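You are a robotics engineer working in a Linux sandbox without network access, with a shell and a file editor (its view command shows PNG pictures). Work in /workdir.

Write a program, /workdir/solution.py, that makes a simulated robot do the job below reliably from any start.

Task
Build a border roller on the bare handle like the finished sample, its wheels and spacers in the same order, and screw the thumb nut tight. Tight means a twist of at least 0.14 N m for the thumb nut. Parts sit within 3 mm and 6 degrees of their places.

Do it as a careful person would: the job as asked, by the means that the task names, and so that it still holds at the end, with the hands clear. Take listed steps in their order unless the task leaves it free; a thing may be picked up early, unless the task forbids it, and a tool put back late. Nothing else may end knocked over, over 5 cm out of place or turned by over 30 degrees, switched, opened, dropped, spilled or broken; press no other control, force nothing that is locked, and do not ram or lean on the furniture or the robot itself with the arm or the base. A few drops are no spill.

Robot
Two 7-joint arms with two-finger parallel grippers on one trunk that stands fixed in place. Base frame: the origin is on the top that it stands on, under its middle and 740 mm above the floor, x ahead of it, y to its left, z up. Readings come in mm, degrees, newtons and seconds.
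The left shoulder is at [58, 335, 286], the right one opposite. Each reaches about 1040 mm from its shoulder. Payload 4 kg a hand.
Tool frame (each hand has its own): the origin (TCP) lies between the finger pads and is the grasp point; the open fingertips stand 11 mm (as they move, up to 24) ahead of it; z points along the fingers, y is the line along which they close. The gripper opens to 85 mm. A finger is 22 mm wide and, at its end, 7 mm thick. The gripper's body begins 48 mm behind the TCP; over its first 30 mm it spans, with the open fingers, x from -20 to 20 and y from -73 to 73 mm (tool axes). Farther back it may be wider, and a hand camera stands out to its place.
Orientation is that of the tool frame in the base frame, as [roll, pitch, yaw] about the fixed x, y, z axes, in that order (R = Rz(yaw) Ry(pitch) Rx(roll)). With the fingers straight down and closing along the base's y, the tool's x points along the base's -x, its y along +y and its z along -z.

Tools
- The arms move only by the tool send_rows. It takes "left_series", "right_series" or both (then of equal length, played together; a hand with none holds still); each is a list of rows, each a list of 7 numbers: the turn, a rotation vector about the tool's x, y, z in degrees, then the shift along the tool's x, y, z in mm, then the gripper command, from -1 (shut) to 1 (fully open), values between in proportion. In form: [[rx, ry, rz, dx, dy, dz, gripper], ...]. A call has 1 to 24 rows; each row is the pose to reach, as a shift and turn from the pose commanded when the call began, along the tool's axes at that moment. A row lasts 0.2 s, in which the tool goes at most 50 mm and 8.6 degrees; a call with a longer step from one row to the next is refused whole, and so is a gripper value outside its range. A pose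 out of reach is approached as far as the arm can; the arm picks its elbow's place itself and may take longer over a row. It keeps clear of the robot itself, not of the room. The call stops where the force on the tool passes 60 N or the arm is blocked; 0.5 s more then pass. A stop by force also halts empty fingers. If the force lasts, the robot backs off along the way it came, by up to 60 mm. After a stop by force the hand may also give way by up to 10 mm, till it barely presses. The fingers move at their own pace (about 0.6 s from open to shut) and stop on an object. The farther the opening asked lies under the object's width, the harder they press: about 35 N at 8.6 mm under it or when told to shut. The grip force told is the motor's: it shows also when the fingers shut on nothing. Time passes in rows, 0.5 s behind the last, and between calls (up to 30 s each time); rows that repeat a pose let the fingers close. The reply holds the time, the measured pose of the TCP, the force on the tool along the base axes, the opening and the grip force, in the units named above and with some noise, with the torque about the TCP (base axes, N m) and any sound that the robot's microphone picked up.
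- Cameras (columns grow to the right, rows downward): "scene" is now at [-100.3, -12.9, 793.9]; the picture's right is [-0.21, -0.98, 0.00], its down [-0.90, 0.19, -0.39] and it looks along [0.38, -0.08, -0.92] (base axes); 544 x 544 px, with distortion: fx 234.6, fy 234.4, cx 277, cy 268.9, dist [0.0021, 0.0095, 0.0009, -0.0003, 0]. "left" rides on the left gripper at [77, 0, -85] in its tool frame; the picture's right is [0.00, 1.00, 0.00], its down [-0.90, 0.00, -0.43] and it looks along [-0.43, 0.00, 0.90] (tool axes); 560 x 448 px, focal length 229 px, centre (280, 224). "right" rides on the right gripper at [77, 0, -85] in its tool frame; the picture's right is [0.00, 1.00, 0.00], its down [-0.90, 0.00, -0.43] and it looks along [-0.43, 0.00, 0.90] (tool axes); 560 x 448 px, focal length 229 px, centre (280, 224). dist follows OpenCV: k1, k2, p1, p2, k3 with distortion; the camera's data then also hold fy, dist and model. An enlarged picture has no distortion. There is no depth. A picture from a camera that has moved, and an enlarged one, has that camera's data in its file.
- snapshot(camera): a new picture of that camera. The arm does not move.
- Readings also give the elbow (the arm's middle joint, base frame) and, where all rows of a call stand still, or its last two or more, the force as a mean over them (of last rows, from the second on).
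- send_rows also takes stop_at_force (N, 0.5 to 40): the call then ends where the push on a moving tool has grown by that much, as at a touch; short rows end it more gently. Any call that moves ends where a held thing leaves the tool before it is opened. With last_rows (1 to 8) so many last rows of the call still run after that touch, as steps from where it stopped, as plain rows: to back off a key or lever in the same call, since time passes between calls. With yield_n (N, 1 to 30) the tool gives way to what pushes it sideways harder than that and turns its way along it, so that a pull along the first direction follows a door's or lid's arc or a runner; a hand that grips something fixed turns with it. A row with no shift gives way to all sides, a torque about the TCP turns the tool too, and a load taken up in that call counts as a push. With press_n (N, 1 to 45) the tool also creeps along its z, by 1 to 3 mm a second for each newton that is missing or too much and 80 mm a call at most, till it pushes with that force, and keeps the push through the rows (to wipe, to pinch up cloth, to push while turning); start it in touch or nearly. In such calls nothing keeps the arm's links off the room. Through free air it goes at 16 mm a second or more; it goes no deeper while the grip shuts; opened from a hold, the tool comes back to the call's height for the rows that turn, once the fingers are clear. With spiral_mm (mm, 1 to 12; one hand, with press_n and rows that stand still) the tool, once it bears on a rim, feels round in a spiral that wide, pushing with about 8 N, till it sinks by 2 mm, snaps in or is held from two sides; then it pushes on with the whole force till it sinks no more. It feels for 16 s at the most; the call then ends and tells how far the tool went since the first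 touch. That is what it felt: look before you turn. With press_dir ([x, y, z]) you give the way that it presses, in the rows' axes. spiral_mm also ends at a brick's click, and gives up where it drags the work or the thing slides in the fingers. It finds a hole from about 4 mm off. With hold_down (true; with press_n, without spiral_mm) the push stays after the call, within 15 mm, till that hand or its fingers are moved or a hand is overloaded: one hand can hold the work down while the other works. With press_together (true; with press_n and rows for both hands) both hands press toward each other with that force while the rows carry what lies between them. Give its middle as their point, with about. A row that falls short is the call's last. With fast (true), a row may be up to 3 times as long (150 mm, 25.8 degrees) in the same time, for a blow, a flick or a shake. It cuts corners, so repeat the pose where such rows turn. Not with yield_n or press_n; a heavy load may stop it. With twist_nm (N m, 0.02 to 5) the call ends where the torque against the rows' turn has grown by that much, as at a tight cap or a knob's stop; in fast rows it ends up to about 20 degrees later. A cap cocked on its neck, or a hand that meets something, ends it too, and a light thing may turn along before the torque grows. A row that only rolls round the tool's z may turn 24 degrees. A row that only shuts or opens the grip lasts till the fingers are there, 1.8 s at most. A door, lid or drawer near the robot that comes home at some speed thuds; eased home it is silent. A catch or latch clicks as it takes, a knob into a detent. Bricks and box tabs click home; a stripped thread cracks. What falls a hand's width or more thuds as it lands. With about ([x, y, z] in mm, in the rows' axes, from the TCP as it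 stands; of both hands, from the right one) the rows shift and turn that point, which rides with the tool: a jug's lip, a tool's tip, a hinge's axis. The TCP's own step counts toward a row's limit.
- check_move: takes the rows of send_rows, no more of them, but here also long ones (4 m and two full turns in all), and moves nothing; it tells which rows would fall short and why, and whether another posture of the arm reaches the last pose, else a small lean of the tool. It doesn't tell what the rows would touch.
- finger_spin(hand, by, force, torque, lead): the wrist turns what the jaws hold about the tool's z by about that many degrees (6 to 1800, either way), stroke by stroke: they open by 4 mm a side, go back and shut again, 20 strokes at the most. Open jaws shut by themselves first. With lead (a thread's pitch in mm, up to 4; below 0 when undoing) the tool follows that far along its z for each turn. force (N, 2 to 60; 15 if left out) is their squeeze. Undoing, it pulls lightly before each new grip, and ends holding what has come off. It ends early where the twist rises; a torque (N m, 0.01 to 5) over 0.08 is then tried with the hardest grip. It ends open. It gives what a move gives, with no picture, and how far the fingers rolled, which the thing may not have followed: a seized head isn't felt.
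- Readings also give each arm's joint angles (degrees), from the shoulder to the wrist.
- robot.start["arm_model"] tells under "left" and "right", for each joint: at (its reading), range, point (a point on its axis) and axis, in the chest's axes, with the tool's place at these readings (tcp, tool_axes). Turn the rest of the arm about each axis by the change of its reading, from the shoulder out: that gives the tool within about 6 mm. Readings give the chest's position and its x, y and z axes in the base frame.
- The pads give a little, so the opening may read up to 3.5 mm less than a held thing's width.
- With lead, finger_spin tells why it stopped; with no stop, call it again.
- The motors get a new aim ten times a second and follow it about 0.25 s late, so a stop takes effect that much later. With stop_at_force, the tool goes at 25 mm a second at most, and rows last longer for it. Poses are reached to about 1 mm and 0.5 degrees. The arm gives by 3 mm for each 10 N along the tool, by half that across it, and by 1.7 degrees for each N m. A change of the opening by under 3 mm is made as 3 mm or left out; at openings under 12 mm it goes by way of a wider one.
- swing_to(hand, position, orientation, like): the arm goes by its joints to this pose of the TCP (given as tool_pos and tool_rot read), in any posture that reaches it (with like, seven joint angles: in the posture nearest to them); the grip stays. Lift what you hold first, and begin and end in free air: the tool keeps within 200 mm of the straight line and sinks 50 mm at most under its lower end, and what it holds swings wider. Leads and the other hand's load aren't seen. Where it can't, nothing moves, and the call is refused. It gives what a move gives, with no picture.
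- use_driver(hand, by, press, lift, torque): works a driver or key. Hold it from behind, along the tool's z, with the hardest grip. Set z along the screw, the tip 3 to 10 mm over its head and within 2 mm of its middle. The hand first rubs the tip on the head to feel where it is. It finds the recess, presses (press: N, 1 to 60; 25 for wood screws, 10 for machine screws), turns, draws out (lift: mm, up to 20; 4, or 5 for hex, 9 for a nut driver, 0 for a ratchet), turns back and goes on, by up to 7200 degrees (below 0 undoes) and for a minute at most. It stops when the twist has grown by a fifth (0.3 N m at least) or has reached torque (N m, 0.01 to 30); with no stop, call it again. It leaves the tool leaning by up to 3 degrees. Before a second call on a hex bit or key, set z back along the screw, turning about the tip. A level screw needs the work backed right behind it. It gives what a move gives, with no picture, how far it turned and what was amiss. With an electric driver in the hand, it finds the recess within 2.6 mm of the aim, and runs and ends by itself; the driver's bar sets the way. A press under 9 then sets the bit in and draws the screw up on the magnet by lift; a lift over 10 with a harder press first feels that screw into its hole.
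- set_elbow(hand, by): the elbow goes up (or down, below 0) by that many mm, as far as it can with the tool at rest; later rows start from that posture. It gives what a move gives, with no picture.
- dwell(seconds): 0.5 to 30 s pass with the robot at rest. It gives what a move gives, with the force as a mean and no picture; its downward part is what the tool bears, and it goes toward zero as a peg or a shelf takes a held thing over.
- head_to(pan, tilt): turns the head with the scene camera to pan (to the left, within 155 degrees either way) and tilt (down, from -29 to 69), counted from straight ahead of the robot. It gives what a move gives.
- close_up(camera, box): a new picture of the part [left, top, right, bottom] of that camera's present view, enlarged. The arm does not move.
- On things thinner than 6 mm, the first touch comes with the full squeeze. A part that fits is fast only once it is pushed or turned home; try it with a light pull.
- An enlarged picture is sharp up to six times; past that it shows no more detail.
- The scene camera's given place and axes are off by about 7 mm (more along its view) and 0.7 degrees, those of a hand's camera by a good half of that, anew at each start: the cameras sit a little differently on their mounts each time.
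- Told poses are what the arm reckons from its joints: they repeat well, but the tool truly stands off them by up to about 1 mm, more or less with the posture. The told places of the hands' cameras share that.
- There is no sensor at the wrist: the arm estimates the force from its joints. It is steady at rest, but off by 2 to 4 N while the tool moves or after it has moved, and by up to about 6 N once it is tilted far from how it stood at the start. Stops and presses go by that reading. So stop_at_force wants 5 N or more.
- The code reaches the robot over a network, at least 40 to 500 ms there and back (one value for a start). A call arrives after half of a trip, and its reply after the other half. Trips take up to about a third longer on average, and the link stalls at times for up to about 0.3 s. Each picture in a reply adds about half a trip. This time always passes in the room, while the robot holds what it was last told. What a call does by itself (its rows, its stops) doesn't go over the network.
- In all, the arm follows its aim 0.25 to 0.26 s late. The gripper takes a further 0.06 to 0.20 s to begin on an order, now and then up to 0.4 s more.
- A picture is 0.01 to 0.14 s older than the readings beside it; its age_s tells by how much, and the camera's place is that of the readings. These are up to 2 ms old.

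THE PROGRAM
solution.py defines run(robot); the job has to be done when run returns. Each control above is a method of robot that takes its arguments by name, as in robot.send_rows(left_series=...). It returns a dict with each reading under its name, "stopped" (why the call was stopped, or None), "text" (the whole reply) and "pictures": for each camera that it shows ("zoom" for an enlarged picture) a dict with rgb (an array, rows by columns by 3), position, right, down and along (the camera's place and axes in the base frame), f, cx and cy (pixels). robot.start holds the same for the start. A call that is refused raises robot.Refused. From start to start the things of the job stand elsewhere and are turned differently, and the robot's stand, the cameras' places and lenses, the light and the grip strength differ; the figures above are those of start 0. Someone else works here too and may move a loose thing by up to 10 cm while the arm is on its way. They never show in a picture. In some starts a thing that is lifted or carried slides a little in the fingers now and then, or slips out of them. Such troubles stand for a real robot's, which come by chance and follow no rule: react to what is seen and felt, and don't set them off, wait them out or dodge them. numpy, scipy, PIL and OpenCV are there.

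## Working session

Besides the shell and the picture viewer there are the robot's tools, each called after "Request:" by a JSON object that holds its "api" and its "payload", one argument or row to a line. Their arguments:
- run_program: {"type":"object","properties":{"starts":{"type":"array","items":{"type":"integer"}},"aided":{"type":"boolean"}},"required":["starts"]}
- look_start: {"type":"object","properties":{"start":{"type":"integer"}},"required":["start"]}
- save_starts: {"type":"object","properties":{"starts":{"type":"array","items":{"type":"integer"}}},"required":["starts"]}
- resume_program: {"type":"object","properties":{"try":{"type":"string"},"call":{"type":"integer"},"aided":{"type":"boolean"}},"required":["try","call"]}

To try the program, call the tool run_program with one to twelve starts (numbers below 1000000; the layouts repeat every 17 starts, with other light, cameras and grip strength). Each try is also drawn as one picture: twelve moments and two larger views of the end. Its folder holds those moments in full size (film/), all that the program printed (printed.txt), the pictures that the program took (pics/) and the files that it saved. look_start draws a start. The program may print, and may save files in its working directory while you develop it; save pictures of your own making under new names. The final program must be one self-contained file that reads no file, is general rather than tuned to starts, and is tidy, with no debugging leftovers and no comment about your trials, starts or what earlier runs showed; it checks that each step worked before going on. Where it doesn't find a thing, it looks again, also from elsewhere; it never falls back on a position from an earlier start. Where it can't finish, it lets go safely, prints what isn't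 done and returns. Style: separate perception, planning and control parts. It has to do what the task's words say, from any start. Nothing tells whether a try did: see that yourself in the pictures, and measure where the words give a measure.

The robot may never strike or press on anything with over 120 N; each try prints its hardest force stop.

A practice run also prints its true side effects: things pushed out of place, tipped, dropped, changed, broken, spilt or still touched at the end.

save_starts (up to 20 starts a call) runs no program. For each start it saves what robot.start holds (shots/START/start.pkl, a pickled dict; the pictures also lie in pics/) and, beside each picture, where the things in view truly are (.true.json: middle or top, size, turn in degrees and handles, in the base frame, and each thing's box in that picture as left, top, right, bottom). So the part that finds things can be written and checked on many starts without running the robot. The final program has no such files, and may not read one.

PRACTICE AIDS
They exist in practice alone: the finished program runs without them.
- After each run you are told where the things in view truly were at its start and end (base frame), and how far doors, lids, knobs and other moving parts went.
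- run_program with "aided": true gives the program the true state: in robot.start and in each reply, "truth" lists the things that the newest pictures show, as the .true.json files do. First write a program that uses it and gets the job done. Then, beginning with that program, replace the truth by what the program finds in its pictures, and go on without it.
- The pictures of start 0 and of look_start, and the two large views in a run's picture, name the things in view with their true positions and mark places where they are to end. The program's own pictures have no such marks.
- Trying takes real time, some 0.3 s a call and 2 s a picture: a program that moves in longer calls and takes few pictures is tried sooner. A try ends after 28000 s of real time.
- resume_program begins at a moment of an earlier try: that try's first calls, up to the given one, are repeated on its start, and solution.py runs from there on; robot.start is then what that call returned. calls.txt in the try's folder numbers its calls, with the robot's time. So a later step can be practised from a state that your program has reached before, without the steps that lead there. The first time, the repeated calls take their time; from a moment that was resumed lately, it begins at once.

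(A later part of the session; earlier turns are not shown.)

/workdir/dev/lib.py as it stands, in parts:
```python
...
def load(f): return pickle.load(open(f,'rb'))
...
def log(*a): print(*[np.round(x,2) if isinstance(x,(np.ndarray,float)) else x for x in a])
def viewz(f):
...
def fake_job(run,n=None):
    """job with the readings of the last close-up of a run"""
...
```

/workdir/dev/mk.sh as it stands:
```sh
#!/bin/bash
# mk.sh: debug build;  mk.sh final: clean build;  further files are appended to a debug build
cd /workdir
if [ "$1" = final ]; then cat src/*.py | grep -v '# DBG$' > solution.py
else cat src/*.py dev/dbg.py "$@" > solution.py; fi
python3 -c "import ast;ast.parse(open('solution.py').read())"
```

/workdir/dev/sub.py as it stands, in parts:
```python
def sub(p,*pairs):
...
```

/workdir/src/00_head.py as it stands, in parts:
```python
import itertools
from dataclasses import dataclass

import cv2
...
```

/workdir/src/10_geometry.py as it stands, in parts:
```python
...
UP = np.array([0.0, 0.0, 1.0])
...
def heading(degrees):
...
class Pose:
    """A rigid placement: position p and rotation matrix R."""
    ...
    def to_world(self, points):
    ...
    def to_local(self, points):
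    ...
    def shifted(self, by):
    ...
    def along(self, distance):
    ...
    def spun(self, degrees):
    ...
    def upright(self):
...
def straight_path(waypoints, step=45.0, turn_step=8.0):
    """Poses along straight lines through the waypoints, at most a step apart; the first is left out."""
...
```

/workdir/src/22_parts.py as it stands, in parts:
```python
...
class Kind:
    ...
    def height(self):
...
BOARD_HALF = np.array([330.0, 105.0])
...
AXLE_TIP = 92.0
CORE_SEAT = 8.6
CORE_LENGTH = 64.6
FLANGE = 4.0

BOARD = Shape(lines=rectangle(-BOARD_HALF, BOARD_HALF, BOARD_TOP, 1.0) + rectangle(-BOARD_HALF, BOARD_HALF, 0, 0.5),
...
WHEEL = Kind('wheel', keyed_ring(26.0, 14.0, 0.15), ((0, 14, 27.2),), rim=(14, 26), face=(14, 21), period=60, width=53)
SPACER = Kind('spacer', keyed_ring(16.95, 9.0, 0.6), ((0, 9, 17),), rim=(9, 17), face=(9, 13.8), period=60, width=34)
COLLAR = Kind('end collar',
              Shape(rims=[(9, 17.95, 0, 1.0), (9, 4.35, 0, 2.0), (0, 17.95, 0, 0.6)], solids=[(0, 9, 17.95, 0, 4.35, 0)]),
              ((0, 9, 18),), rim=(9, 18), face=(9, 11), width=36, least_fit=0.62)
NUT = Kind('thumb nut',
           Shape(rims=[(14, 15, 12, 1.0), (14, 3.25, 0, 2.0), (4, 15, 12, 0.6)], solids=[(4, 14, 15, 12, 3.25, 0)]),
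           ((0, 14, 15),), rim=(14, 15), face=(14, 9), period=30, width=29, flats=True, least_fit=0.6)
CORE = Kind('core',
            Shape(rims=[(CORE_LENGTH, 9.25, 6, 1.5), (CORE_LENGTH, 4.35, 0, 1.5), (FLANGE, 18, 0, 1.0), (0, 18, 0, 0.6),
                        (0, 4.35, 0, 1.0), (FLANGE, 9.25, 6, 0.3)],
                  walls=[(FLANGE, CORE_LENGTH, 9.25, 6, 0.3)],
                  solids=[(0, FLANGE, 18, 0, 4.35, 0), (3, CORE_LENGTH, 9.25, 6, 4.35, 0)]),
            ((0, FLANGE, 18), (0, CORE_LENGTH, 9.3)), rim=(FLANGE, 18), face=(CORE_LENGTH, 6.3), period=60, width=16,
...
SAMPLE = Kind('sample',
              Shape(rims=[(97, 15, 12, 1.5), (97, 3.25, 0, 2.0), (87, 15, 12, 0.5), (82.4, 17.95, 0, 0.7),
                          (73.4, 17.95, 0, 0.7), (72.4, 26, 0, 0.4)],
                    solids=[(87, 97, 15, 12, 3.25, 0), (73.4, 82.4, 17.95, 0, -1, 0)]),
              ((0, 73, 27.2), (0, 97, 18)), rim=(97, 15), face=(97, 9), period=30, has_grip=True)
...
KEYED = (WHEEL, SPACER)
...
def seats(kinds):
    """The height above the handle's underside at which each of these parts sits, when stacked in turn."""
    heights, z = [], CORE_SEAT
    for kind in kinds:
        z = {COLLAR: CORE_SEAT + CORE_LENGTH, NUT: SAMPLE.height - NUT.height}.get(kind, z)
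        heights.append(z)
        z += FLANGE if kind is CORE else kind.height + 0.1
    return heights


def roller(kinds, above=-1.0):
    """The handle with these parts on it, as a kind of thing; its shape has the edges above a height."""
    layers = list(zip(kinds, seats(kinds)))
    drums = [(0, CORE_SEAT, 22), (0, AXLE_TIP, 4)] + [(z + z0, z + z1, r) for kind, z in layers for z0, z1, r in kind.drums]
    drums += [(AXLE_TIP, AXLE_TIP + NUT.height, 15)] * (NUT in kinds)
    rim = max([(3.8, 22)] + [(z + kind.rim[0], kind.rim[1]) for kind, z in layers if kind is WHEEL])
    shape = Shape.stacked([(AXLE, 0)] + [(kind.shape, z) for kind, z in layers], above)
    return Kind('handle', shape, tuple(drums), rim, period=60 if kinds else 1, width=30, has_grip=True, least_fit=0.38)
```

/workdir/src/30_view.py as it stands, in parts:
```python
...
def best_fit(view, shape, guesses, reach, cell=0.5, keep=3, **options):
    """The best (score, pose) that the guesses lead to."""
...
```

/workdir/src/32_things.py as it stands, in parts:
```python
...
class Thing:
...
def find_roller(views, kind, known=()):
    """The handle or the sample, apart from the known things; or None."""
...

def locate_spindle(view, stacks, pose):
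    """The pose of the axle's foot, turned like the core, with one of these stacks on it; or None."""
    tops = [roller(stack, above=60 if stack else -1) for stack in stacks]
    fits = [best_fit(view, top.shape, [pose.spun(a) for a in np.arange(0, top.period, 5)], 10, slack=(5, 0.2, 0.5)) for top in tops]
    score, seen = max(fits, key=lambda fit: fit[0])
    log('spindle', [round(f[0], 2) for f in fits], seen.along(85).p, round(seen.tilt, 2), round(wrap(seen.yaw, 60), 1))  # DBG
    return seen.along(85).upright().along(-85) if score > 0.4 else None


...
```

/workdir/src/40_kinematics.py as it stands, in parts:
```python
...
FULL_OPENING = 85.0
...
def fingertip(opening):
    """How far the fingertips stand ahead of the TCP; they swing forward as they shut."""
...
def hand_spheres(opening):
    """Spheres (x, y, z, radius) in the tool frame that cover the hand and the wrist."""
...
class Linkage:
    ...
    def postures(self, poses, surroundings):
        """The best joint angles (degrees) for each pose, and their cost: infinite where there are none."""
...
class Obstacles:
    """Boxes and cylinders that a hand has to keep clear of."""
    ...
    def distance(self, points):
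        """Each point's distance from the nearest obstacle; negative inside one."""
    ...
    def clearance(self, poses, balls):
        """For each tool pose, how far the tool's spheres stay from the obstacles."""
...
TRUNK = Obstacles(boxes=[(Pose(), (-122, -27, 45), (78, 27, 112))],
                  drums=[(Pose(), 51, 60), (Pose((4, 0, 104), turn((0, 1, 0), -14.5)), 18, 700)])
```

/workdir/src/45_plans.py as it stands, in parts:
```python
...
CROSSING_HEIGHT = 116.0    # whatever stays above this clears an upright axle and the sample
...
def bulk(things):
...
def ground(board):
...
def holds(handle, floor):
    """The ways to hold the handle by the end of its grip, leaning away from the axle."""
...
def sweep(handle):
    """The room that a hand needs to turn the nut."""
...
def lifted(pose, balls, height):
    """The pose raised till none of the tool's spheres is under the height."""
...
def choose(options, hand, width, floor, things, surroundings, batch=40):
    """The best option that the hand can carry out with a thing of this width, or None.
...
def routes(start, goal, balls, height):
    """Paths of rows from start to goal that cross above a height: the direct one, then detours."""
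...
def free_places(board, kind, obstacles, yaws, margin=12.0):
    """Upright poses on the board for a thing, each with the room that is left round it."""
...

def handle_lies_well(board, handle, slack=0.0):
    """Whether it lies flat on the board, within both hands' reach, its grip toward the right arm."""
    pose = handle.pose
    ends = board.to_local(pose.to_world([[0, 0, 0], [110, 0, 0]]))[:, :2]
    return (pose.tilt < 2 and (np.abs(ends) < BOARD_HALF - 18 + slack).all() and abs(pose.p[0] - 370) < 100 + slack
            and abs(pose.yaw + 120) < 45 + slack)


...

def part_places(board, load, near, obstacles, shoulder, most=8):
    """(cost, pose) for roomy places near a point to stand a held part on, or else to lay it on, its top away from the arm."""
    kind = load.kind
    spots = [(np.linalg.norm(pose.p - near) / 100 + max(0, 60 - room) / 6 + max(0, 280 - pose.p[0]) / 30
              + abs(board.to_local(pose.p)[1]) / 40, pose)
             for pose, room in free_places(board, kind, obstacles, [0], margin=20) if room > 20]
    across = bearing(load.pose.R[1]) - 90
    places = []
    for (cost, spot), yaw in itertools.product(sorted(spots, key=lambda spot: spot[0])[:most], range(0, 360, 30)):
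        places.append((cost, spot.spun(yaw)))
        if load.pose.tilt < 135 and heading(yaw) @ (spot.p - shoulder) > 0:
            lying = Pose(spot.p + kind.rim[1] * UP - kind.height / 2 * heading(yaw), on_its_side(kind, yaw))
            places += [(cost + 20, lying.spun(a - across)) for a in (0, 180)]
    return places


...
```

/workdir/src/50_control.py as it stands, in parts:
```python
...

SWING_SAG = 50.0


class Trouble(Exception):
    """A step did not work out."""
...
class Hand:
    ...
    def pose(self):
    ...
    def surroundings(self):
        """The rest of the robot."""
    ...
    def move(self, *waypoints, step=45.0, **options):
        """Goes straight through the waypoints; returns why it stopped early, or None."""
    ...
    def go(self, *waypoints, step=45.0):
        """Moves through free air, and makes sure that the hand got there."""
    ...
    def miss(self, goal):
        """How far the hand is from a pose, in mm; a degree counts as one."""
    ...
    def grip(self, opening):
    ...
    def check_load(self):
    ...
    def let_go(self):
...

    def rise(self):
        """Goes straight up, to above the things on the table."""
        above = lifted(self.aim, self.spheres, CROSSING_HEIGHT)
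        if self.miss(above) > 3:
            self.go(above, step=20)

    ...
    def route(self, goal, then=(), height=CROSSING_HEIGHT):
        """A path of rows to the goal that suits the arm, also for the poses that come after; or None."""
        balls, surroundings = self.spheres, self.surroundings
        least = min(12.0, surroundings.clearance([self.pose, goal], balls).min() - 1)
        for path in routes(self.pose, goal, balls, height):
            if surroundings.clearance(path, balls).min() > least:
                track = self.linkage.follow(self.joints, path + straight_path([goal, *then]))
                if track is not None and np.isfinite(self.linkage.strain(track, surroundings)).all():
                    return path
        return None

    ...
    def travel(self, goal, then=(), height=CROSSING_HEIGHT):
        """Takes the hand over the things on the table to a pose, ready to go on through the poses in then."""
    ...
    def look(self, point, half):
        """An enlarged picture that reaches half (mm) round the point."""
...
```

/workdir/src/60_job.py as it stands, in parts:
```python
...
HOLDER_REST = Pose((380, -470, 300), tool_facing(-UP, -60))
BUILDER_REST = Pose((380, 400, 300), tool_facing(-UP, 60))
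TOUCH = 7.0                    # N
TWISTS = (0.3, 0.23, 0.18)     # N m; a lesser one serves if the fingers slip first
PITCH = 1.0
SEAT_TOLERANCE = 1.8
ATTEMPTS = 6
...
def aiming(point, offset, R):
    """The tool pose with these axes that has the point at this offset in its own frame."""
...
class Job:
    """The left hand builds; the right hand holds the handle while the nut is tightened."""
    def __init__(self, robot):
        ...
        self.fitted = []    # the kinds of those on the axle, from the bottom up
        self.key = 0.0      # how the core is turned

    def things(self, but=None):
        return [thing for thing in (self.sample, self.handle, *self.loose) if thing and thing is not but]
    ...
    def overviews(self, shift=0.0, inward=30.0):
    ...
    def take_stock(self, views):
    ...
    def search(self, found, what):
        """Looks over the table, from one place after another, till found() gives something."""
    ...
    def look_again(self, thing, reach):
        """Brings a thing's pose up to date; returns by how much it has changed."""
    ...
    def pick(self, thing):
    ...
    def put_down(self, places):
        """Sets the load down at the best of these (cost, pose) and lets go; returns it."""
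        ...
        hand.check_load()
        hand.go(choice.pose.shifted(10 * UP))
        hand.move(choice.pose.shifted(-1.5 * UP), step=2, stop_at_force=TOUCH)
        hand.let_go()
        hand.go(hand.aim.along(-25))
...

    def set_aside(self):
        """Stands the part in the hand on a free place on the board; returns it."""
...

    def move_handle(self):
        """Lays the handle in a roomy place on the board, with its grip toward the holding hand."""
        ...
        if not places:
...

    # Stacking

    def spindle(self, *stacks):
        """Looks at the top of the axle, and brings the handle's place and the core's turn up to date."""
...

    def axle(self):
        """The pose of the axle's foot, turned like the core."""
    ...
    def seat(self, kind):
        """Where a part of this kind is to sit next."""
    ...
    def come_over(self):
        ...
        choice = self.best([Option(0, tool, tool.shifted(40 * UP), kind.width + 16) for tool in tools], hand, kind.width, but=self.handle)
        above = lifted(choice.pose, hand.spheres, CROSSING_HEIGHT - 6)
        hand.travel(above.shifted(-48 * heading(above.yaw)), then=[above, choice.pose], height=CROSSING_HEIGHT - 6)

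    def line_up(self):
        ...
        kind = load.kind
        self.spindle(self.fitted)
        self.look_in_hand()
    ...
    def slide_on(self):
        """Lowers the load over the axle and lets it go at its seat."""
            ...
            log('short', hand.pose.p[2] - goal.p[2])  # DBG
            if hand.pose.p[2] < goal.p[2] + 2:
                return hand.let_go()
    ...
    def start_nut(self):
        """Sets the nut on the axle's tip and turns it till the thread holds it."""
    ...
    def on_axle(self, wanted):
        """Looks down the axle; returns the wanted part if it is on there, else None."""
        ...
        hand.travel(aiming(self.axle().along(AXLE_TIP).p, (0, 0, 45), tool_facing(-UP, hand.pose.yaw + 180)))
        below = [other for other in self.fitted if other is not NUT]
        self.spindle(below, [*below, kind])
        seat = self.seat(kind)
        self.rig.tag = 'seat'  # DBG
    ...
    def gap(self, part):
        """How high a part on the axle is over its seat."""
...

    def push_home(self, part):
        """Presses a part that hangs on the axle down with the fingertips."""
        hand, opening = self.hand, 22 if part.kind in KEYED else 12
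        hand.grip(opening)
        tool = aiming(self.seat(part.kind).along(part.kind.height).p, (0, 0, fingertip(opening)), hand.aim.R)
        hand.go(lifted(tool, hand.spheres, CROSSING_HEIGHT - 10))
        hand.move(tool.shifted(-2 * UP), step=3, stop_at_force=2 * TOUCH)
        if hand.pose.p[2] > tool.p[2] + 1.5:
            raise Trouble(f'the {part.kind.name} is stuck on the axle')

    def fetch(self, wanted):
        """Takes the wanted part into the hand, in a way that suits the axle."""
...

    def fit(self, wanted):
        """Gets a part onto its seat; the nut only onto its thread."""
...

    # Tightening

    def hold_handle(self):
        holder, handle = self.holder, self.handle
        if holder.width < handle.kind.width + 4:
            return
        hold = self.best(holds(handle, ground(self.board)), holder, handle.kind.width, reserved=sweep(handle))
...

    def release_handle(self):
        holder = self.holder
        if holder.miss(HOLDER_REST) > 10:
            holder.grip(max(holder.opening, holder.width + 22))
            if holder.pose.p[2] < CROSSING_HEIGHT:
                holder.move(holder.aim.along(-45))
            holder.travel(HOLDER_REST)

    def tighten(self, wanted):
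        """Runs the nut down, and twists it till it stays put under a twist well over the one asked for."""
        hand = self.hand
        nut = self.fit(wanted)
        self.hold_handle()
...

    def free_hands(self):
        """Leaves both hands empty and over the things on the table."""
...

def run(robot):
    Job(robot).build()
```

View /workdir/dev/m.png

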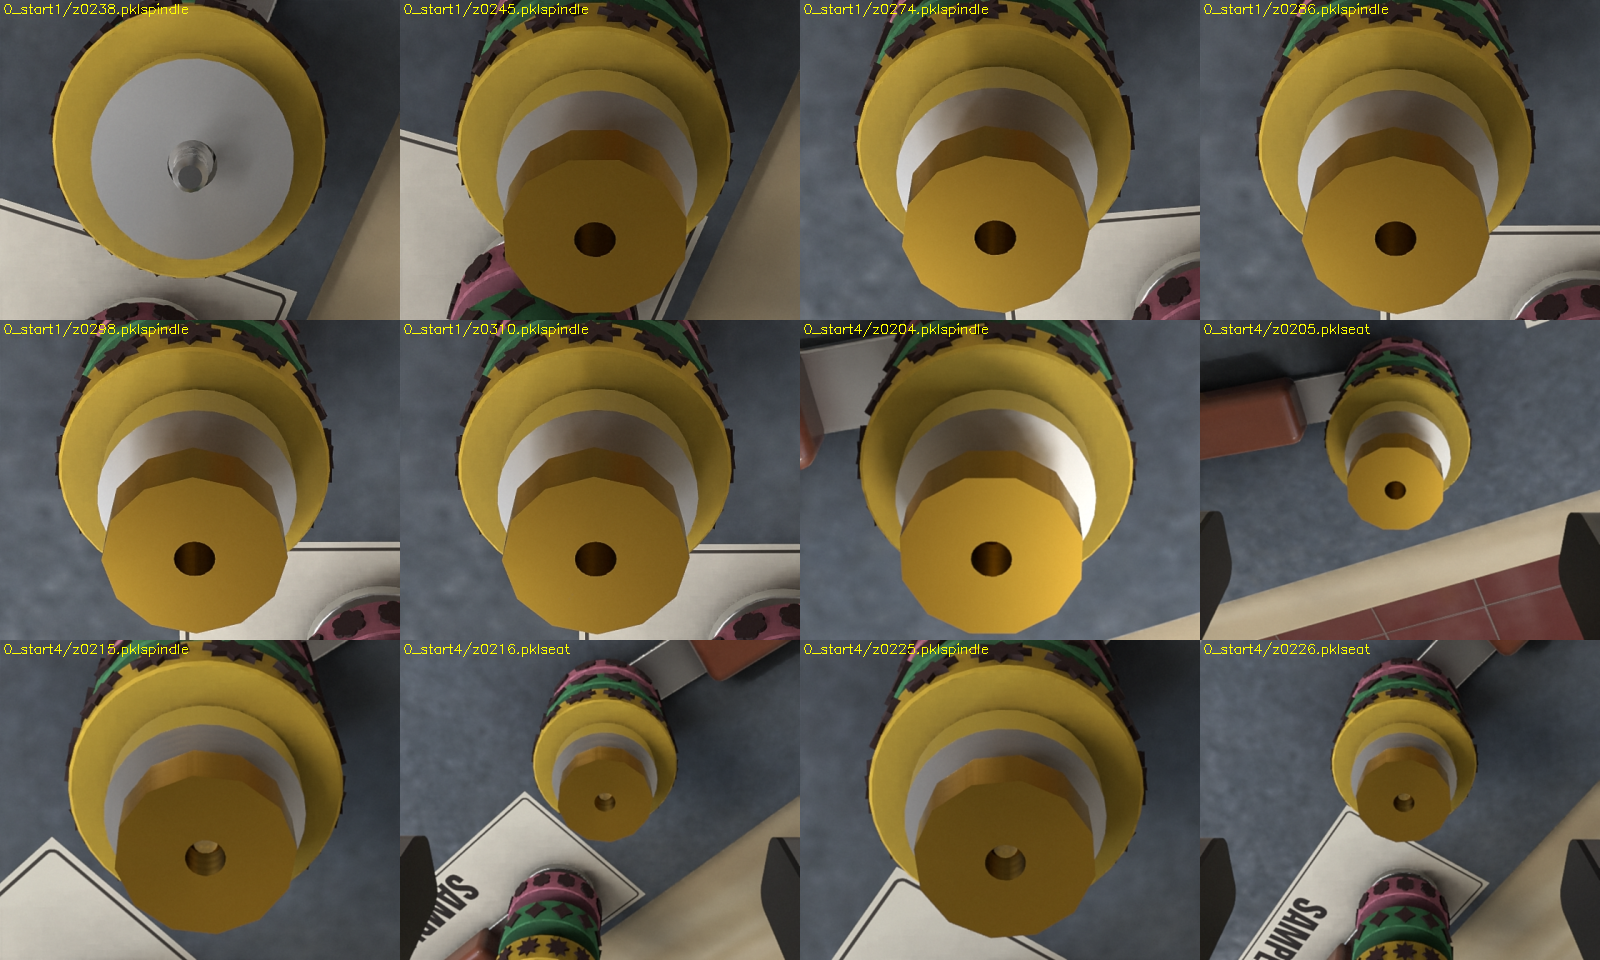

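```bash
cd /workdir && grep -n "^# 370" -B1 -A3 runs/020_start0/log.txt | cut -c1-200; python3 - <<'E'
exec(open('/workdir/dev/lib.py').read())
j,vs=fake_job('020_start0')
j.rig.readings=dict(j.rig.readings); j.rig.readings['left_joint angles']=[5, 38, -55, 106, 38, 56, 60]
j.sample=Thing(SAMPLE,Pose((407.7,185.3,8)).spun(46))
j.fitted=[CORE,WHEEL,SPACER,WHEEL,SPACER,WHEEL,COLLAR]
j.handle=Thing(roller(j.fitted),Pose((338.5,29,8)).spun(-119))
h=j.holder
for o in holds(j.handle,ground(j.board)):
    balls=hand_spheres(o.opening)
    way = straight_path([o.entry, o.pose], step=15) + [o.entry, lifted(o.entry, balls, CROSSING_HEIGHT)]
    q,s=h.linkage.postures([o.pose,o.entry],h.surroundings+sweep(j.handle))
    q2,s2=h.linkage.postures([o.pose,o.entry],Obstacles())
    print(round(o.cost,1),o.pose.p,round(180-o.pose.tilt),round(o.pose.yaw),o.opening,'things %.1f sur %.1f sweep %.1f'%(bulk(j.things()).clearance(way,balls).min(),h.surroundings.clearance(way,balls).min(),sweep(j.handle).clearance(way,balls).min()),s,s2,q2[0].round())
print(np.degrees(h.linkage.limits))
E
```

```text
559-option 0.0 [338.59  29.36 118.41] lean 0 yaw 43 open 45
560:# 370 630.9 send_rows left  [373.8, 62.0, 137.9] [-180.0, 0.3, -136.7] F [-0.1, 1.8, 0.9] T [-0.03, 0.14, 0.08] w 28.9 34.8 q [5, 38, -55, 106, 38, 56, 60] 
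561-TROUBLE the right hand has no room to work
3.3 [276.68 -82.53  36.46] 20 61 48 things 9.0 sur 33.5 sweep -25.8 [inf inf] [inf inf] [  3.  51. -60. 146. 117.  41. -98.]
5.0 [274.64 -86.21  35.65] 30 61 48 things 9.0 sur 59.2 sweep -4.3 [inf inf] [inf inf] [   1.   61.  -60.  156.  141.   59. -114.]
6.7 [272.7  -89.71  34.12] 40 61 48 things 9.0 sur 85.3 sweep 18.5 [inf inf] [inf inf] [   2.   83.  -60.  166.  155.   91. -113.]
3.8 [283.95 -69.41  36.46] 20 61 48 things 9.0 sur 18.6 sweep -40.8 [inf inf] [inf inf] [  4.  51. -60. 143. 115.  41. -96.]
5.5 [281.91 -73.09  35.65] 30 61 48 things 9.0 sur 44.3 sweep -15.2 [inf inf] [inf inf] [   2.   60.  -60.  153.  139.   57. -113.]
7.2 [279.97 -76.59  34.12] 40 61 48 things 9.0 sur 70.4 sweep 6.7 [inf inf] [inf inf] [   1.   80.  -60.  162.  155.   85. -113.]
4.3 [291.22 -56.29  36.46] 20 61 48 things 9.0 sur 3.8 sweep -55.8 [3.93  inf] [2.5 inf] [  4.  51. -60. 141. 112.  40. -93.]
6.0 [289.18 -59.97  35.65] 30 61 48 things 9.0 sur 29.4 sweep -24.3 [inf inf] [inf inf] [   2.   59.  -60.  151.  138.   54. -111.]
7.7 [287.24 -63.47  34.12] 40 61 48 things 9.0 sur 55.5 sweep -5.0 [inf inf] [inf inf] [   1.   77.  -60.  160.  154.   80. -113.]
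4.8 [276.68 -82.53  36.46] 20 61 39 things 4.5 sur 33.5 sweep -25.8 [inf inf] [inf inf] [  3.  51. -60. 146. 117.  41. -98.]
6.5 [274.64 -86.21  35.65] 30 61 39 things 4.5 sur 59.2 sweep -4.3 [inf inf] [inf inf] [   1.   61.  -60.  156.  141.   59. -114.]
8.2 [272.7  -89.71  34.12] 40 61 39 things 4.5 sur 85.3 sweep 18.5 [inf inf] [inf inf] [   2.   83.  -60.  166.  155.   91. -113.]
5.3 [283.95 -69.41  36.46] 20 61 39 things 4.5 sur 18.6 sweep -40.8 [inf inf] [inf inf] [  4.  51. -60. 143. 115.  41. -96.]
7.0 [281.91 -73.09  35.65] 30 61 39 things 4.5 sur 44.3 sweep -15.2 [inf inf] [inf inf] [   2.   60.  -60.  153.  139.   57. -113.]
8.7 [279.97 -76.59  34.12] 40 61 39 things 4.5 sur 70.4 sweep 6.7 [inf inf] [inf inf] [   1.   80.  -60.  162.  155.   85. -113.]
5.8 [291.22 -56.29  36.46] 20 61 39 things 4.5 sur 3.8 sweep -55.8 [3.93  inf] [2.5 inf] [  4.  51. -60. 141. 112.  40. -93.]
7.5 [289.18 -59.97  35.65] 30 61 39 things 4.5 sur 29.4 sweep -24.3 [inf inf] [inf inf] [   2.   59.  -60.  151.  138.   54. -111.]
9.2 [287.24 -63.47  34.12] 40 61 39 things 4.5 sur 55.5 sweep -5.0 [inf inf] [inf inf] [   1.   77.  -60.  160.  154.   80. -113.]
3.3 [276.68 -82.53  36.46] 20 -119 48 things 9.0 sur 66.0 sweep 6.9 [inf inf] [inf inf] [  3.  51. -60. 146. 117.  41.  82.]
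5.0 [274.64 -86.21  35.65] 30 -119 48 things 9.0 sur 88.4 sweep 32.8 [inf inf] [inf inf] [  1.  61. -60. 156. 141.  60.  66.]
6.7 [272.7  -89.71  34.12] 40 -119 48 things 9.0 sur 108.8 sweep 55.0 [inf inf] [inf inf] [  2.  83. -60. 166. 155.  91.  67.]
3.8 [283.95 -69.41  36.46] 20 -119 48 things 9.0 sur 51.1 sweep -8.1 [inf inf] [inf inf] [  4.  51. -60. 143. 115.  41.  84.]
5.5 [281.91 -73.09  35.65] 30 -119 48 things 9.0 sur 73.4 sweep 19.7 [inf inf] [inf inf] [  2.  60. -60. 153. 139.  57.  67.]
7.2 [279.97 -76.59  34.12] 40 -119 48 things 9.0 sur 93.9 sweep 43.6 [inf inf] [inf inf] [  1.  80. -60. 162. 155.  85.  67.]
4.3 [291.22 -56.29  36.46] 20 -119 48 things 9.0 sur 36.3 sweep -23.1 [3.93  inf] [2.5 inf] [  4.  51. -60. 141. 112.  40.  87.]
6.0 [289.18 -59.97  35.65] 30 -119 48 things 9.0 sur 58.5 sweep 5.7 [inf inf] [inf inf] [  2.  59. -60. 151. 138.  54.  69.]
7.7 [287.24 -63.47  34.12] 40 -119 48 things 9.0 sur 79.0 sweep 32.1 [inf inf] [inf inf] [  1.  77. -60. 160. 154.  80.  67.]
4.8 [276.68 -82.53  36.46] 20 -119 39 things 4.5 sur 66.0 sweep 6.9 [inf inf] [inf inf] [  3.  51. -60. 146. 117.  41.  82.]
6.5 [274.64 -86.21  35.65] 30 -119 39 things 4.5 sur 88.4 sweep 32.8 [inf inf] [inf inf] [  1.  61. -60. 156. 141.  60.  66.]
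8.2 [272.7  -89.71  34.12] 40 -119 39 things 4.5 sur 107.8 sweep 55.0 [inf inf] [inf inf] [  2.  83. -60. 166. 155.  91.  67.]
5.3 [283.95 -69.41  36.46] 20 -119 39 things 4.5 sur 51.1 sweep -8.1 [inf inf] [inf inf] [  4.  51. -60. 143. 115.  41.  84.]
7.0 [281.91 -73.09  35.65] 30 -119 39 things 4.5 sur 73.4 sweep 19.7 [inf inf] [inf inf] [  2.  60. -60. 153. 139.  57.  67.]
8.7 [279.97 -76.59  34.12] 40 -119 39 things 4.5 sur 92.8 sweep 43.6 [inf inf] [inf inf] [  1.  80. -60. 162. 155.  85.  67.]
5.8 [291.22 -56.29  36.46] 20 -119 39 things 4.5 sur 36.3 sweep -23.1 [3.93  inf] [2.5 inf] [  4.  51. -60. 141. 112.  40.  87.]
7.5 [289.18 -59.97  35.65] 30 -119 39 things 4.5 sur 58.5 sweep 5.7 [inf inf] [inf inf] [  2.  59. -60. 151. 138.  54.  69.]
9.2 [287.24 -63.47  34.12] 40 -119 39 things 4.5 sur 77.9 sweep 32.1 [inf inf] [inf inf] [  1.  77. -60. 160. 154.  80.  67.]
[[-175.  175.]
 [-126.  126.]
 [-175.  175.]
 [   2.  145.]
 [-175.  175.]
 [-117.  117.]
 [-175.  175.]]
```

```bash
cd /workdir && python3 - <<'E'
exec(open('/workdir/dev/lib.py').read())
j,vs=fake_job('020_start0')
j.fitted=[CORE,WHEEL,SPACER,WHEEL,SPACER,WHEEL,COLLAR]
k=roller(j.fitted)
print(j.board.p,j.board.yaw,j.holder.linkage.shoulder)
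t=time.time();n=0
for yaw in range(-180,-29,15):
    row=[]
    for u in range(-180,301,30):
        h=Thing(k,Pose(j.board.to_world([u,20,8])).spun(yaw))
        o=choose(holds(h,ground(j.board)),j.holder,30,ground(j.board),bulk([h]),TRUNK+sweep(h)); n+=1
        row.append('%5.1f'%o.cost if o else '   - ')
    print('%5d'%yaw,*row)
print('  x  ',*['%5d'%j.board.to_world([u,20,8])[0] for u in range(-180,301,30)])
print('  y  ',*['%5d'%j.board.to_world([u,20,8])[1] for u in range(-180,301,30)])
print((time.time()-t)/n)
E
python3 dev/lst.py 2>/dev/null | cut -c1-200 | head -40
```

```text
[339.1   29.06  -0.02] 45.519999999999996 [  59.57 -335.39  285.9 ]
 -180    -     -     -     -     -     -     -    7.1   6.1   5.7   5.7   5.6   5.6   5.6   5.6   5.6   5.6
 -165    -     -     -     -    9.9    -     -    7.2   7.1   6.1   5.7   5.7   5.7   5.7   5.7   5.7   5.7
 -150    -     -     -     -     -     -    9.6   8.4   7.5   6.6   6.0   5.8   5.8   5.8   5.8   5.8   5.8
 -135    -     -     -     -     -     -     -    9.6   8.3   7.5   7.3   6.3   5.9   5.9   5.9   5.9   5.9
 -120    -     -     -     -     -     -     -     -    8.4   7.6   7.4   6.5   6.0   6.0   6.0   6.0   6.0
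 -105    -     -     -     -     -     -     -    8.7   7.9   7.1   6.4   6.1   6.2   6.3   6.3   6.3   6.3
  -90    -     -     -     -     -    9.5   7.8   6.9   6.4   6.3   6.3   6.3   6.3   6.3   6.3   6.3   6.3
  -75    -     -    9.3   7.9   7.0   6.5   6.4   6.4   6.4   6.4   6.4   6.4   6.4   6.4   6.4   6.4   6.4
  -60   7.8   7.1   6.6   6.5   6.5   6.5   6.5   6.5   6.5   6.5   6.5   6.5   6.5   6.5   6.5   6.5   6.5
  -45   6.4   6.4   6.4   6.4   6.4   6.4   6.4   6.4   6.4   6.4   6.4   6.4   6.4   6.4   7.1    -     - 
  -30   6.3   6.3   6.3   6.3   6.3   6.3   6.3   6.3   6.3   6.3   6.3   6.3   7.8    -     -     -     - 
  x     198   219   240   261   282   303   324   345   366   387   408   429   450   471   492   514   535
  y     -85   -63   -42   -21     0    21    43    64    85   107   128   150   171   192   214   235   257
0.09792509690963011
== 0 [495.9, 222.2, 260.3] [432.1, -158.5, 350.6] [-0.1, -0.0, 285.9] [-12.1, 67.2] [-100.3  -12.9  793.9]
   roller handle [342.0, 28.0, 54.0] [172.0, 44.0, 92.0] 132.0 0 [8.0, 100.0]
   roller core [139.0, 41.0, 32.0] [36.0, 36.0, 65.0] 42.0 0 [0.0, 65.0]
   pink pattern wheel [545.0, 87.0, 15.0] [51.0, 52.0, 14.0] 25.0 18 [-2.0, 32.0]
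   black spacer [97.0, -10.0, 5.0] [33.0, 34.0, 9.0] -102.0 0 [0.0, 9.0]
   green pattern wheel [169.0, -161.0, 15.0] [51.0, 52.0, 14.0] 41.0 0 [8.0, 22.0]
   black spacer [525.0, 177.0, 13.0] [33.0, 34.0, 9.0] -109.0 0 [8.0, 17.0]
   yellow pattern wheel [192.0, -39.0, 15.0] [51.0, 52.0, 14.0] 131.0 0 [8.0, 22.0]
   end collar [141.0, -227.0, 13.0] [36.0, 36.0, 9.0] 80.0 0 [8.0, 17.0]
   thumb nut [428.0, 99.0, 15.0] [30.0, 30.0, 14.0] -18.0 0 [8.0, 22.0]
   sample roller [452.0, 230.0, 56.0] [176.0, 52.0, 97.0] 46.0 0 [8.0, 105.0]
   roller parts board [339.0, 30.0, 4.0] [660.0, 210.0, 8.0] 46.0 0 [0.0, 8.0]
   others: ['green t-shirt', 'lantern post']
== 1 [392.9, 238.5, 349.1] [443.6, -120.6, 332.9] [0.1, 0.1, 285.9] [-5.8, 65.3] [-96.6  -6.5 796. ]
   roller handle [343.0, 108.0, 54.0] [172.0, 44.0, 92.0] -136.0 0 [8.0, 100.0]
   roller core [174.0, 92.0, 13.0] [36.0, 36.0, 65.0] -129.0 98 [-16.0, 43.0]
   pink pattern wheel [621.0, 228.0, 15.0] [51.0, 52.0, 14.0] -169.0 0 [8.0, 22.0]
   black spacer [140.0, 32.0, 5.0] [33.0, 34.0, 9.0] 104.0 0 [0.0, 9.0]
   green pattern wheel [219.0, -195.0, 15.0] [51.0, 52.0, 14.0] 129.0 0 [8.0, 22.0]
   black spacer [553.0, 105.0, 13.0] [33.0, 34.0, 9.0] 166.0 0 [8.0, 17.0]
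   yellow pattern wheel [398.0, -64.0, 14.0] [51.0, 52.0, 14.0] -117.0 15 [-2.0, 29.0]
   end collar [81.0, -100.0, 13.0] [36.0, 36.0, 9.0] 118.0 0 [8.0, 17.0]
   thumb nut [479.0, 50.0, 15.0] [30.0, 30.0, 14.0] 12.0 0 [8.0, 22.0]
   sample roller [486.0, 267.0, 56.0] [176.0, 52.0, 97.0] 45.0 0 [8.0, 105.0]
   roller parts board [371.0, 67.0, 4.0] [660.0, 210.0, 8.0] 45.0 0 [0.0, 8.0]
   others: ['green t-shirt']
== 2 [457.7, 293.4, 268.9] [436.4, -145.6, 358.7] [-0.0, -0.0, 285.8] [-6.5, 55.4] [-84.2  -8.7 808.2]
   roller handle [342.0, 123.0, 54.0] [172.0, 44.0, 92.0] 45.0 0 [8.0, 100.0]
   roller core [264.0, 2.0, 40.0] [36.0, 36.0, 65.0] -10.0 0 [8.0, 73.0]
   pink pattern wheel [502.0, 113.0, 15.0] [51.0, 52.0, 14.0] 45.0 0 [8.0, 22.0]
   black spacer [292.0, -111.0, 13.0] [33.0, 34.0, 9.0] -5.0 0 [8.0, 17.0]
   green pattern wheel [130.0, -131.0, 15.0] [51.0, 52.0, 14.0] -29.0 0 [8.0, 22.0]
   black spacer [634.0, 221.0, 13.0] [33.0, 34.0, 9.0] -139.0 0 [8.0, 17.0]
   yellow pattern wheel [388.0, -40.0, 15.0] [51.0, 52.0, 14.0] 129.0 0 [8.0, 22.0]
   end collar [176.0, -199.0, 13.0] [36.0, 36.0, 9.0] -53.0 0 [8.0, 17.0]
   thumb nut [465.0, 64.0, 15.0] [30.0, 30.0, 14.0] 155.0 0 [8.0, 22.0]
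   sample roller [486.0, 267.0, 56.0] [176.0, 52.0, 97.0] 45.0 0 [8.0, 105.0]
   roller parts board [371.0, 67.0, 4.0] [660.0, 210.0, 8.0] 45.0 0 [0.0, 8.0]
   others: ['green t-shirt', 'lantern post']
== 3 [495.6, 223.8, 280.9] [492.7, -229.2, 274.5] [-0.1, 0.1, 285.6] [-16.2, 68.8] [-103.5  -16.4  792.4]
```

```bash
cd /workdir && cat dev/sub.py && python3 - <<'E'
exec(open('dev/sub.py').read())
sub('src/22_parts.py',
 (('def roller(kinds, above=-1.0):','    rim = max('),
'''def roller(kinds, above=-1.0, gap=0.0):
    """The handle with these parts on it, the last a gap over its seat; its shape has the edges above a height."""
    layers = [(kind, z + gap * (i == len(kinds) - 1)) for i, (kind, z) in enumerate(zip(kinds, seats(kinds)))]
    drums = [(0, CORE_SEAT, 22), (0, AXLE_TIP, 4)] + [(z + z0, z + z1, r) for kind, z in layers for z0, z1, r in kind.drums]
    drums += [(CORE_SEAT + CORE_LENGTH, AXLE_TIP + NUT.height, 15)] * (COLLAR in kinds)    # a nut may be on
'''))
sub('src/32_things.py',
 (('def locate_spindle(','    fits = [best_fit(view, top.shape'),
'''def locate_spindle(view, pose, fitted, extra=None):
    """The pose of the axle's foot, turned like the core; or None. An extra part may be on the fitted ones."""
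    tops = [roller(fitted, above=60 if fitted else -1)]
    if extra:
        caught = {CORE: (), COLLAR: (), NUT: (2, 4, 6)}.get(extra, (CORE_SEAT + CORE_LENGTH - seats([*fitted, extra])[-1],))
        tops += [roller([*fitted, extra], above=60, gap=gap) for gap in (0, *caught)]
'''))
E
grep -n "roller(" src/*.py | head -20; sed -n '/^def roller/,/^$/p' src/22_parts.py; sed -n '/^def locate_spindle/,/^$/p' src/32_things.py
```

```text
def sub(p,*pairs):
    p='/workdir/src/'+p; s=open(p).read()
    for a,b in pairs:
        if isinstance(a,tuple):
            i=s.index(a[0]); j=s.index(a[1],i+1); s=s[:i]+b+s[j:]
        else:
            assert a in s,a
            s=s.replace(a,b)
    open(p,'w').write(s)
src/22_parts.py:92:def roller(kinds, above=-1.0):
src/32_things.py:161:def find_roller(views, kind, known=()):
src/32_things.py:207:    tops = [roller(stack, above=60 if stack else -1) for stack in stacks]
src/60_job.py:100:        self.sample = find_roller(views, SAMPLE) or find_roller(self.overviews(shift=75), SAMPLE)
src/60_job.py:113:        self.handle = find_roller(views, roller(self.fitted), [self.sample])
src/60_job.py:344:        view.blockers = [(roller(below).shape, self.axle())]
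src/60_job.py:389:        self.handle.kind = roller(self.fitted)
def roller(kinds, above=-1.0):
    """The handle with these parts on it, as a kind of thing; its shape has the edges above a height."""
    layers = list(zip(kinds, seats(kinds)))
    drums = [(0, CORE_SEAT, 22), (0, AXLE_TIP, 4)] + [(z + z0, z + z1, r) for kind, z in layers for z0, z1, r in kind.drums]
    drums += [(AXLE_TIP, AXLE_TIP + NUT.height, 15)] * (NUT in kinds)
    rim = max([(3.8, 22)] + [(z + kind.rim[0], kind.rim[1]) for kind, z in layers if kind is WHEEL])
    shape = Shape.stacked([(AXLE, 0)] + [(kind.shape, z) for kind, z in layers], above)
    return Kind('handle', shape, tuple(drums), rim, period=60 if kinds else 1, width=30, has_grip=True, least_fit=0.38)

def locate_spindle(view, stacks, pose):
    """The pose of the axle's foot, turned like the core, with one of these stacks on it; or None."""
    tops = [roller(stack, above=60 if stack else -1) for stack in stacks]
    fits = [best_fit(view, top.shape, [pose.spun(a) for a in np.arange(0, top.period, 5)], 10, slack=(5, 0.2, 0.5)) for top in tops]
    score, seen = max(fits, key=lambda fit: fit[0])
    log('spindle', [round(f[0], 2) for f in fits], seen.along(85).p, round(seen.tilt, 2), round(wrap(seen.yaw, 60), 1))  # DBG
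    return seen.along(85).upright().along(-85) if score > 0.4 else None
Traceback (most recent call last):
  File "<stdin>", line 2, in <module>
  File "<string>", line 2, in sub
FileNotFoundError: [Errno 2] No such file or directory: '/workdir/src/src/22_parts.py'
```

```bash
cd /workdir && python3 - <<'E'
exec(open('dev/sub.py').read())
sub('22_parts.py',
 (('def roller(kinds, above=-1.0):','    rim = max('),
'''def roller(kinds, above=-1.0, gap=0.0):
    """The handle with these parts on it, the last a gap over its seat; its shape has the edges above a height."""
    layers = [(kind, z + gap * (i == len(kinds) - 1)) for i, (kind, z) in enumerate(zip(kinds, seats(kinds)))]
    drums = [(0, CORE_SEAT, 22), (0, AXLE_TIP, 4)] + [(z + z0, z + z1, r) for kind, z in layers for z0, z1, r in kind.drums]
    drums += [(CORE_TOP, AXLE_TIP + NUT.height, 15)] * (COLLAR in kinds)    # the nut may be on
'''),
 ('FLANGE = 4.0\n','CORE_TOP = CORE_SEAT + CORE_LENGTH\nFLANGE = 4.0\n'),
 ('{COLLAR: CORE_SEAT + CORE_LENGTH,','{COLLAR: CORE_TOP,'))
sub('32_things.py',
 (('def locate_spindle(','    fits = [best_fit(view, top.shape'),
'''def locate_spindle(view, pose, fitted, extra=None):
    """The pose of the axle's foot, turned like the core; or None. An extra part may be over the fitted ones."""
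    tops = [roller(fitted, above=60 if fitted else -1)]
    if extra:
        caught = (CORE_TOP - seats([*fitted, extra])[-1],) if extra in KEYED else (2, 4, 6) if extra is NUT else ()
        tops += [roller([*fitted, extra], above=60, gap=gap) for gap in (0, *caught)]
'''))
sub('45_plans.py',
 (('def handle_lies_well(','def part_places('),
'''def handle_lies_well(board, pose, shoulder, slack=0.0):
    """Whether a handle lies flat on the board, its grip toward the holding arm but not too near that arm's shoulder."""
    ends = board.to_local(pose.to_world([[0, 0, 0], [110, 0, 0]]))[:, :2]
    wrist = pose.to_world([250, 0, 0]) - shoulder
    return (pose.tilt < 2 and (np.abs(ends) < BOARD_HALF - 18 + slack).all() and abs(pose.p[0] - 380) < 110 + slack
            and abs(pose.yaw + 118) < 58 + slack and np.hypot(*wrist[:2]) > 268 - slack)


def handle_places(board, handle, obstacles, shoulder, away=0.0, most=24):
    """(cost, pose) for the roomiest and nearest places where the handle would lie well, at least so far away."""
    places = [(np.linalg.norm(pose.p - handle.pose.p) / 100 + max(0, 45 - room) / 6
               + max(0, 110 - obstacles.distance(pose.along(60).p)) / 10 + abs(board.to_local(pose.p)[1]) / 30, pose)
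              for pose, room in free_places(board, handle.kind, obstacles, range(-165, -69, 10), margin=4)
              if room > 8 and handle_lies_well(board, pose, shoulder, slack=-8)
              and np.linalg.norm((pose.p - handle.pose.p)[:2]) >= away]
    return sorted(places, key=lambda place: place[0])[:most]


'''))
sub('50_control.py',
 ('SWING_SAG = 50.0\n','SWING_SAG = 50.0\nLOAD_SAG = 8.0     # a load may slide down in the fingers\nTOUCH = 7.0        # N\n'),
 ('for path in routes(self.pose, goal, balls, height):','for path in routes(self.pose, goal, balls, height + LOAD_SAG * bool(self.load)):'),
 ('''    def rise(self):''','''    def lower_and_let_go(self):
        """Feels straight down till the load rests on something, and leaves it there."""
        self.move(self.aim.shifted(-self.aim.p[2] * UP), step=5, stop_at_force=TOUCH)
        self.let_go()

    def rise(self):'''))
sub('60_job.py',
 ('TOUCH = 7.0                    # N\n',''),
 ("        self.key = 0.0      # how the core is turned\n","        self.key = 0.0      # how the core is turned\n        self.cramped = False    # whether the handle's place has proved too tight\n"),
 ('''        hand.go(choice.pose.shifted(10 * UP))
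        hand.move(choice.pose.shifted(-1.5 * UP), step=2, stop_at_force=TOUCH)
''','''        hand.move(choice.pose.shifted(-1.5 * UP), step=2, stop_at_force=TOUCH)
'''),
 (('    def move_handle(self):','    # Stacking'),
'''    def places_for_handle(self, away=0.0):
        return handle_places(self.board, self.handle, bulk(self.things(but=self.handle)), self.holder.linkage.shoulder, away)

    def settle_handle(self):
        """Sees to it that the handle lies where both hands have room to work on it."""
        self.search(lambda: self.handle, 'handle')
        lies_well = partial(handle_lies_well, self.board, shoulder=self.holder.linkage.shoulder)
        if self.cramped or not lies_well(self.handle.pose):
            places = self.places_for_handle(away=60 * self.cramped)
            self.cramped = False
            if not places:
                raise Trouble('there is no room for the handle')
            self.pick(self.handle)
            self.handle = self.put_down(places)
            self.hand.opening = FULL_OPENING
            self.hand.rise()
            self.look_again(self.handle, 20)
        if not lies_well(self.handle.pose):
            raise Trouble('the handle does not lie well')

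'''),
 (('    def spindle(self','    def axle(self'),
'''    def spindle(self, extra=None):
        """Looks at the top of the axle, and brings the handle's place and the core's turn up to date."""
        hand = self.hand
        self.rig.tag = 'spindle'  # DBG
        view = hand.look(self.axle().along(75 if self.fitted else 55).p, 30)
        if hand.load:
            view.blockers = [(hand.load.kind.shape, hand.pose @ hand.load.pose)]
        seen = locate_spindle(view, self.axle(), self.fitted, extra)
        if seen is None:
            raise Trouble('the handle is not where it was')
        self.key = seen.yaw
        self.handle.pose = Pose(seen.p, self.handle.pose.upright().R)

'''),
 ('''        above = lifted(choice.pose, hand.spheres, CROSSING_HEIGHT - 6)
        hand.travel(above.shifted(-48 * heading(above.yaw)), then=[above, choice.pose], height=CROSSING_HEIGHT - 6)
''','''        above = lifted(choice.pose, hand.spheres, CROSSING_HEIGHT)
        hand.travel(above.shifted(-48 * heading(above.yaw)), then=[above, choice.pose])
        hand.check_load()
'''),
 ('self.spindle(self.fitted)','self.spindle()'),
 ('if hand.pose.p[2] < goal.p[2] + 2:','if hand.pose.p[2] < goal.p[2] + (8 if attempt else 2):'),
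 ('''        below = [other for other in self.fitted if other is not NUT]
        self.spindle(below, [*below, kind])
''','''        self.spindle(extra=kind)
'''),
 ('roller(below).shape','roller(self.fitted).shape'),
 (('    def push_home(self','    def fetch(self'),
'''    def push_home(self, part):
        """Presses a part that hangs on the axle down with the fingertips."""
        hand, opening = self.hand, 22 if part.kind in KEYED else 12
        hand.grip(opening)
        tool = aiming(self.seat(part.kind).along(part.kind.height).p, (0, 0, fingertip(opening)), hand.aim.R)
        hand.go(lifted(tool, hand.spheres, CROSSING_HEIGHT - 10))
        hand.move(tool.shifted(-2 * UP), step=3, stop_at_force=2 * TOUCH)

'''),
 (('    def fit(self','    # Tightening'),
'''    def put_on(self, wanted):
        """Sees to it that a part is on the axle; returns it as it is seen there."""
        self.settle_handle()
        part = self.on_axle(wanted)
        if part is None:
            self.fetch(wanted)
            self.start_nut() if wanted.kind is NUT else self.slide_on()
            part = self.on_axle(wanted)
        if part is None:
            raise Trouble(f'the {wanted.kind.name} is not on the axle')
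        return part

    def fit(self, wanted):
        """Gets a part onto its seat."""
        part = self.put_on(wanted)
        if self.gap(part) > SEAT_TOLERANCE:
            self.push_home(part)
            part = self.put_on(wanted)
        if self.gap(part) > SEAT_TOLERANCE:
            self.pick(part)
            raise Trouble(f'the {part.kind.name} got caught on the axle')
        self.fitted.append(part.kind)
        self.handle.kind = roller(self.fitted)

'''),
 ('if holder.width < handle.kind.width + 4:\n            return','if holder.opening == 0:\n            return'),
 (('    def release_handle(self','    def tighten(self'),
'''    def release_handle(self):
        holder = self.holder
        if holder.opening == 0:
            holder.grip(holder.width + 18)
        if holder.pose.p[2] < CROSSING_HEIGHT:
            holder.move(holder.aim.along(-45))
        if holder.miss(HOLDER_REST) > 10:
            holder.travel(HOLDER_REST)

'''),
 ('nut = self.fit(wanted)','nut = self.put_on(wanted)'),
 (('    def free_hands(self','def run(robot)'),
'''    def get_rid_of_load(self):
        hand = self.hand
        if hand.load.kind.has_grip:
            self.handle = self.put_down(self.places_for_handle())
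        else:
            self.rig.tag = 'glance'  # DBG
            self.handle = find_roller([hand.look(self.axle().p, 200)], self.handle.kind, [self.sample]) or self.handle
            self.set_aside()

    def free_hands(self):
        """Leaves both hands empty and over the things on the table."""
        hand = self.hand
        hand.rise()
        self.release_handle()
        if hand.has_load:
            self.get_rid_of_load()
        hand.load = None
        hand.rise()

    def persist(self, step, *arguments):
        """Carries out a step; after any trouble it frees the hands, looks round afresh and tries again."""
        for attempt in range(ATTEMPTS):
            try:
                if attempt:
                    self.free_hands()
                if attempt and self.handle:
                    self.take_stock(self.overviews(shift=75 * (attempt % 3 == 0)))
                return step(*arguments)
            except Trouble as trouble:
                log('TROUBLE', trouble)  # DBG
                if attempt == ATTEMPTS - 1:
                    raise
                print(f'Trying again: {trouble}.')
                self.cramped = isinstance(trouble, Crowded) and attempt > 0

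    def build(self):
        *parts, nut = self.persist(self.study)
        self.to_do = [f'fitting the {part.kind.name}' for part in parts] + ['screwing the thumb nut tight']
        for step, part in [(self.fit, part) for part in parts] + [(self.tighten, nut)]:
            self.persist(step, part)
            self.to_do.pop(0)

    def withdraw(self):
        """Lets go safely and takes the hands clear of the work, as far as that can be done."""
        with suppress(Trouble):
            self.free_hands()
        with suppress(Trouble):
            if self.hand.has_load:
                self.hand.lower_and_let_go()
            self.hand.travel(BUILDER_REST)
        with suppress(Trouble):
            self.release_handle()


'''),
 ('''    Job(robot).build()''','''    job = Job(robot)
    try:
        job.build()
        print('The roller is built like the sample, and its thumb nut is tight.')
    except Trouble as trouble:
        print(f'Giving up: {trouble}. Not done: {", ".join(job.to_do)}.')
    finally:
        job.withdraw()'''),
 ("        self.cramped = False    # whether","        self.to_do = ['building the roller']\n        self.cramped = False    # whether"),
)
sub('00_head.py',('from dataclasses import dataclass\n','from contextlib import suppress\nfrom dataclasses import dataclass\nfrom functools import partial\n'))
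E
python3 - <<'E'
exec(open('/workdir/dev/lib.py').read())
F=[CORE,WHEEL,SPACER,WHEEL,SPACER,WHEEL,COLLAR]
for f,p in (('020_start1/z0245',(388.6,154.1,7.6)),('020_start1/z0274',(408.96,111.92,8)),('020_start4/z0204',None),('020_start4/z0215',None)):
    v=viewz(f'/workdir/runs/{f}.pkl')
    if p is None: p=tool(v).along(45).p-[0,0,92]
    t=time.time(); s=locate_spindle(v,Pose(p),F,NUT); print(time.time()-t)
E
```

```text
spindle [0.29, 0.33, 0.35, 0.53, 0.44] [388.27 154.79  92.66] 0.3 18.1
2.3224079608917236
spindle [0.35, 0.38, 0.38, 0.59, 0.39] [408.6  111.66  93.  ] 0.45 15.7
2.2263455390930176
spindle [0.37, 0.42, 0.44, 0.49, 0.66] [416.16 102.43  92.46] 0.52 -20.5
2.3983349800109863
spindle [0.46, 0.71, 0.47, 0.54, 0.53] [416.54 101.57  92.38] 0.27 -21.1
2.501401901245117
```

```bash
cd /workdir && dev/mk.sh
```

```text
(no output)
```

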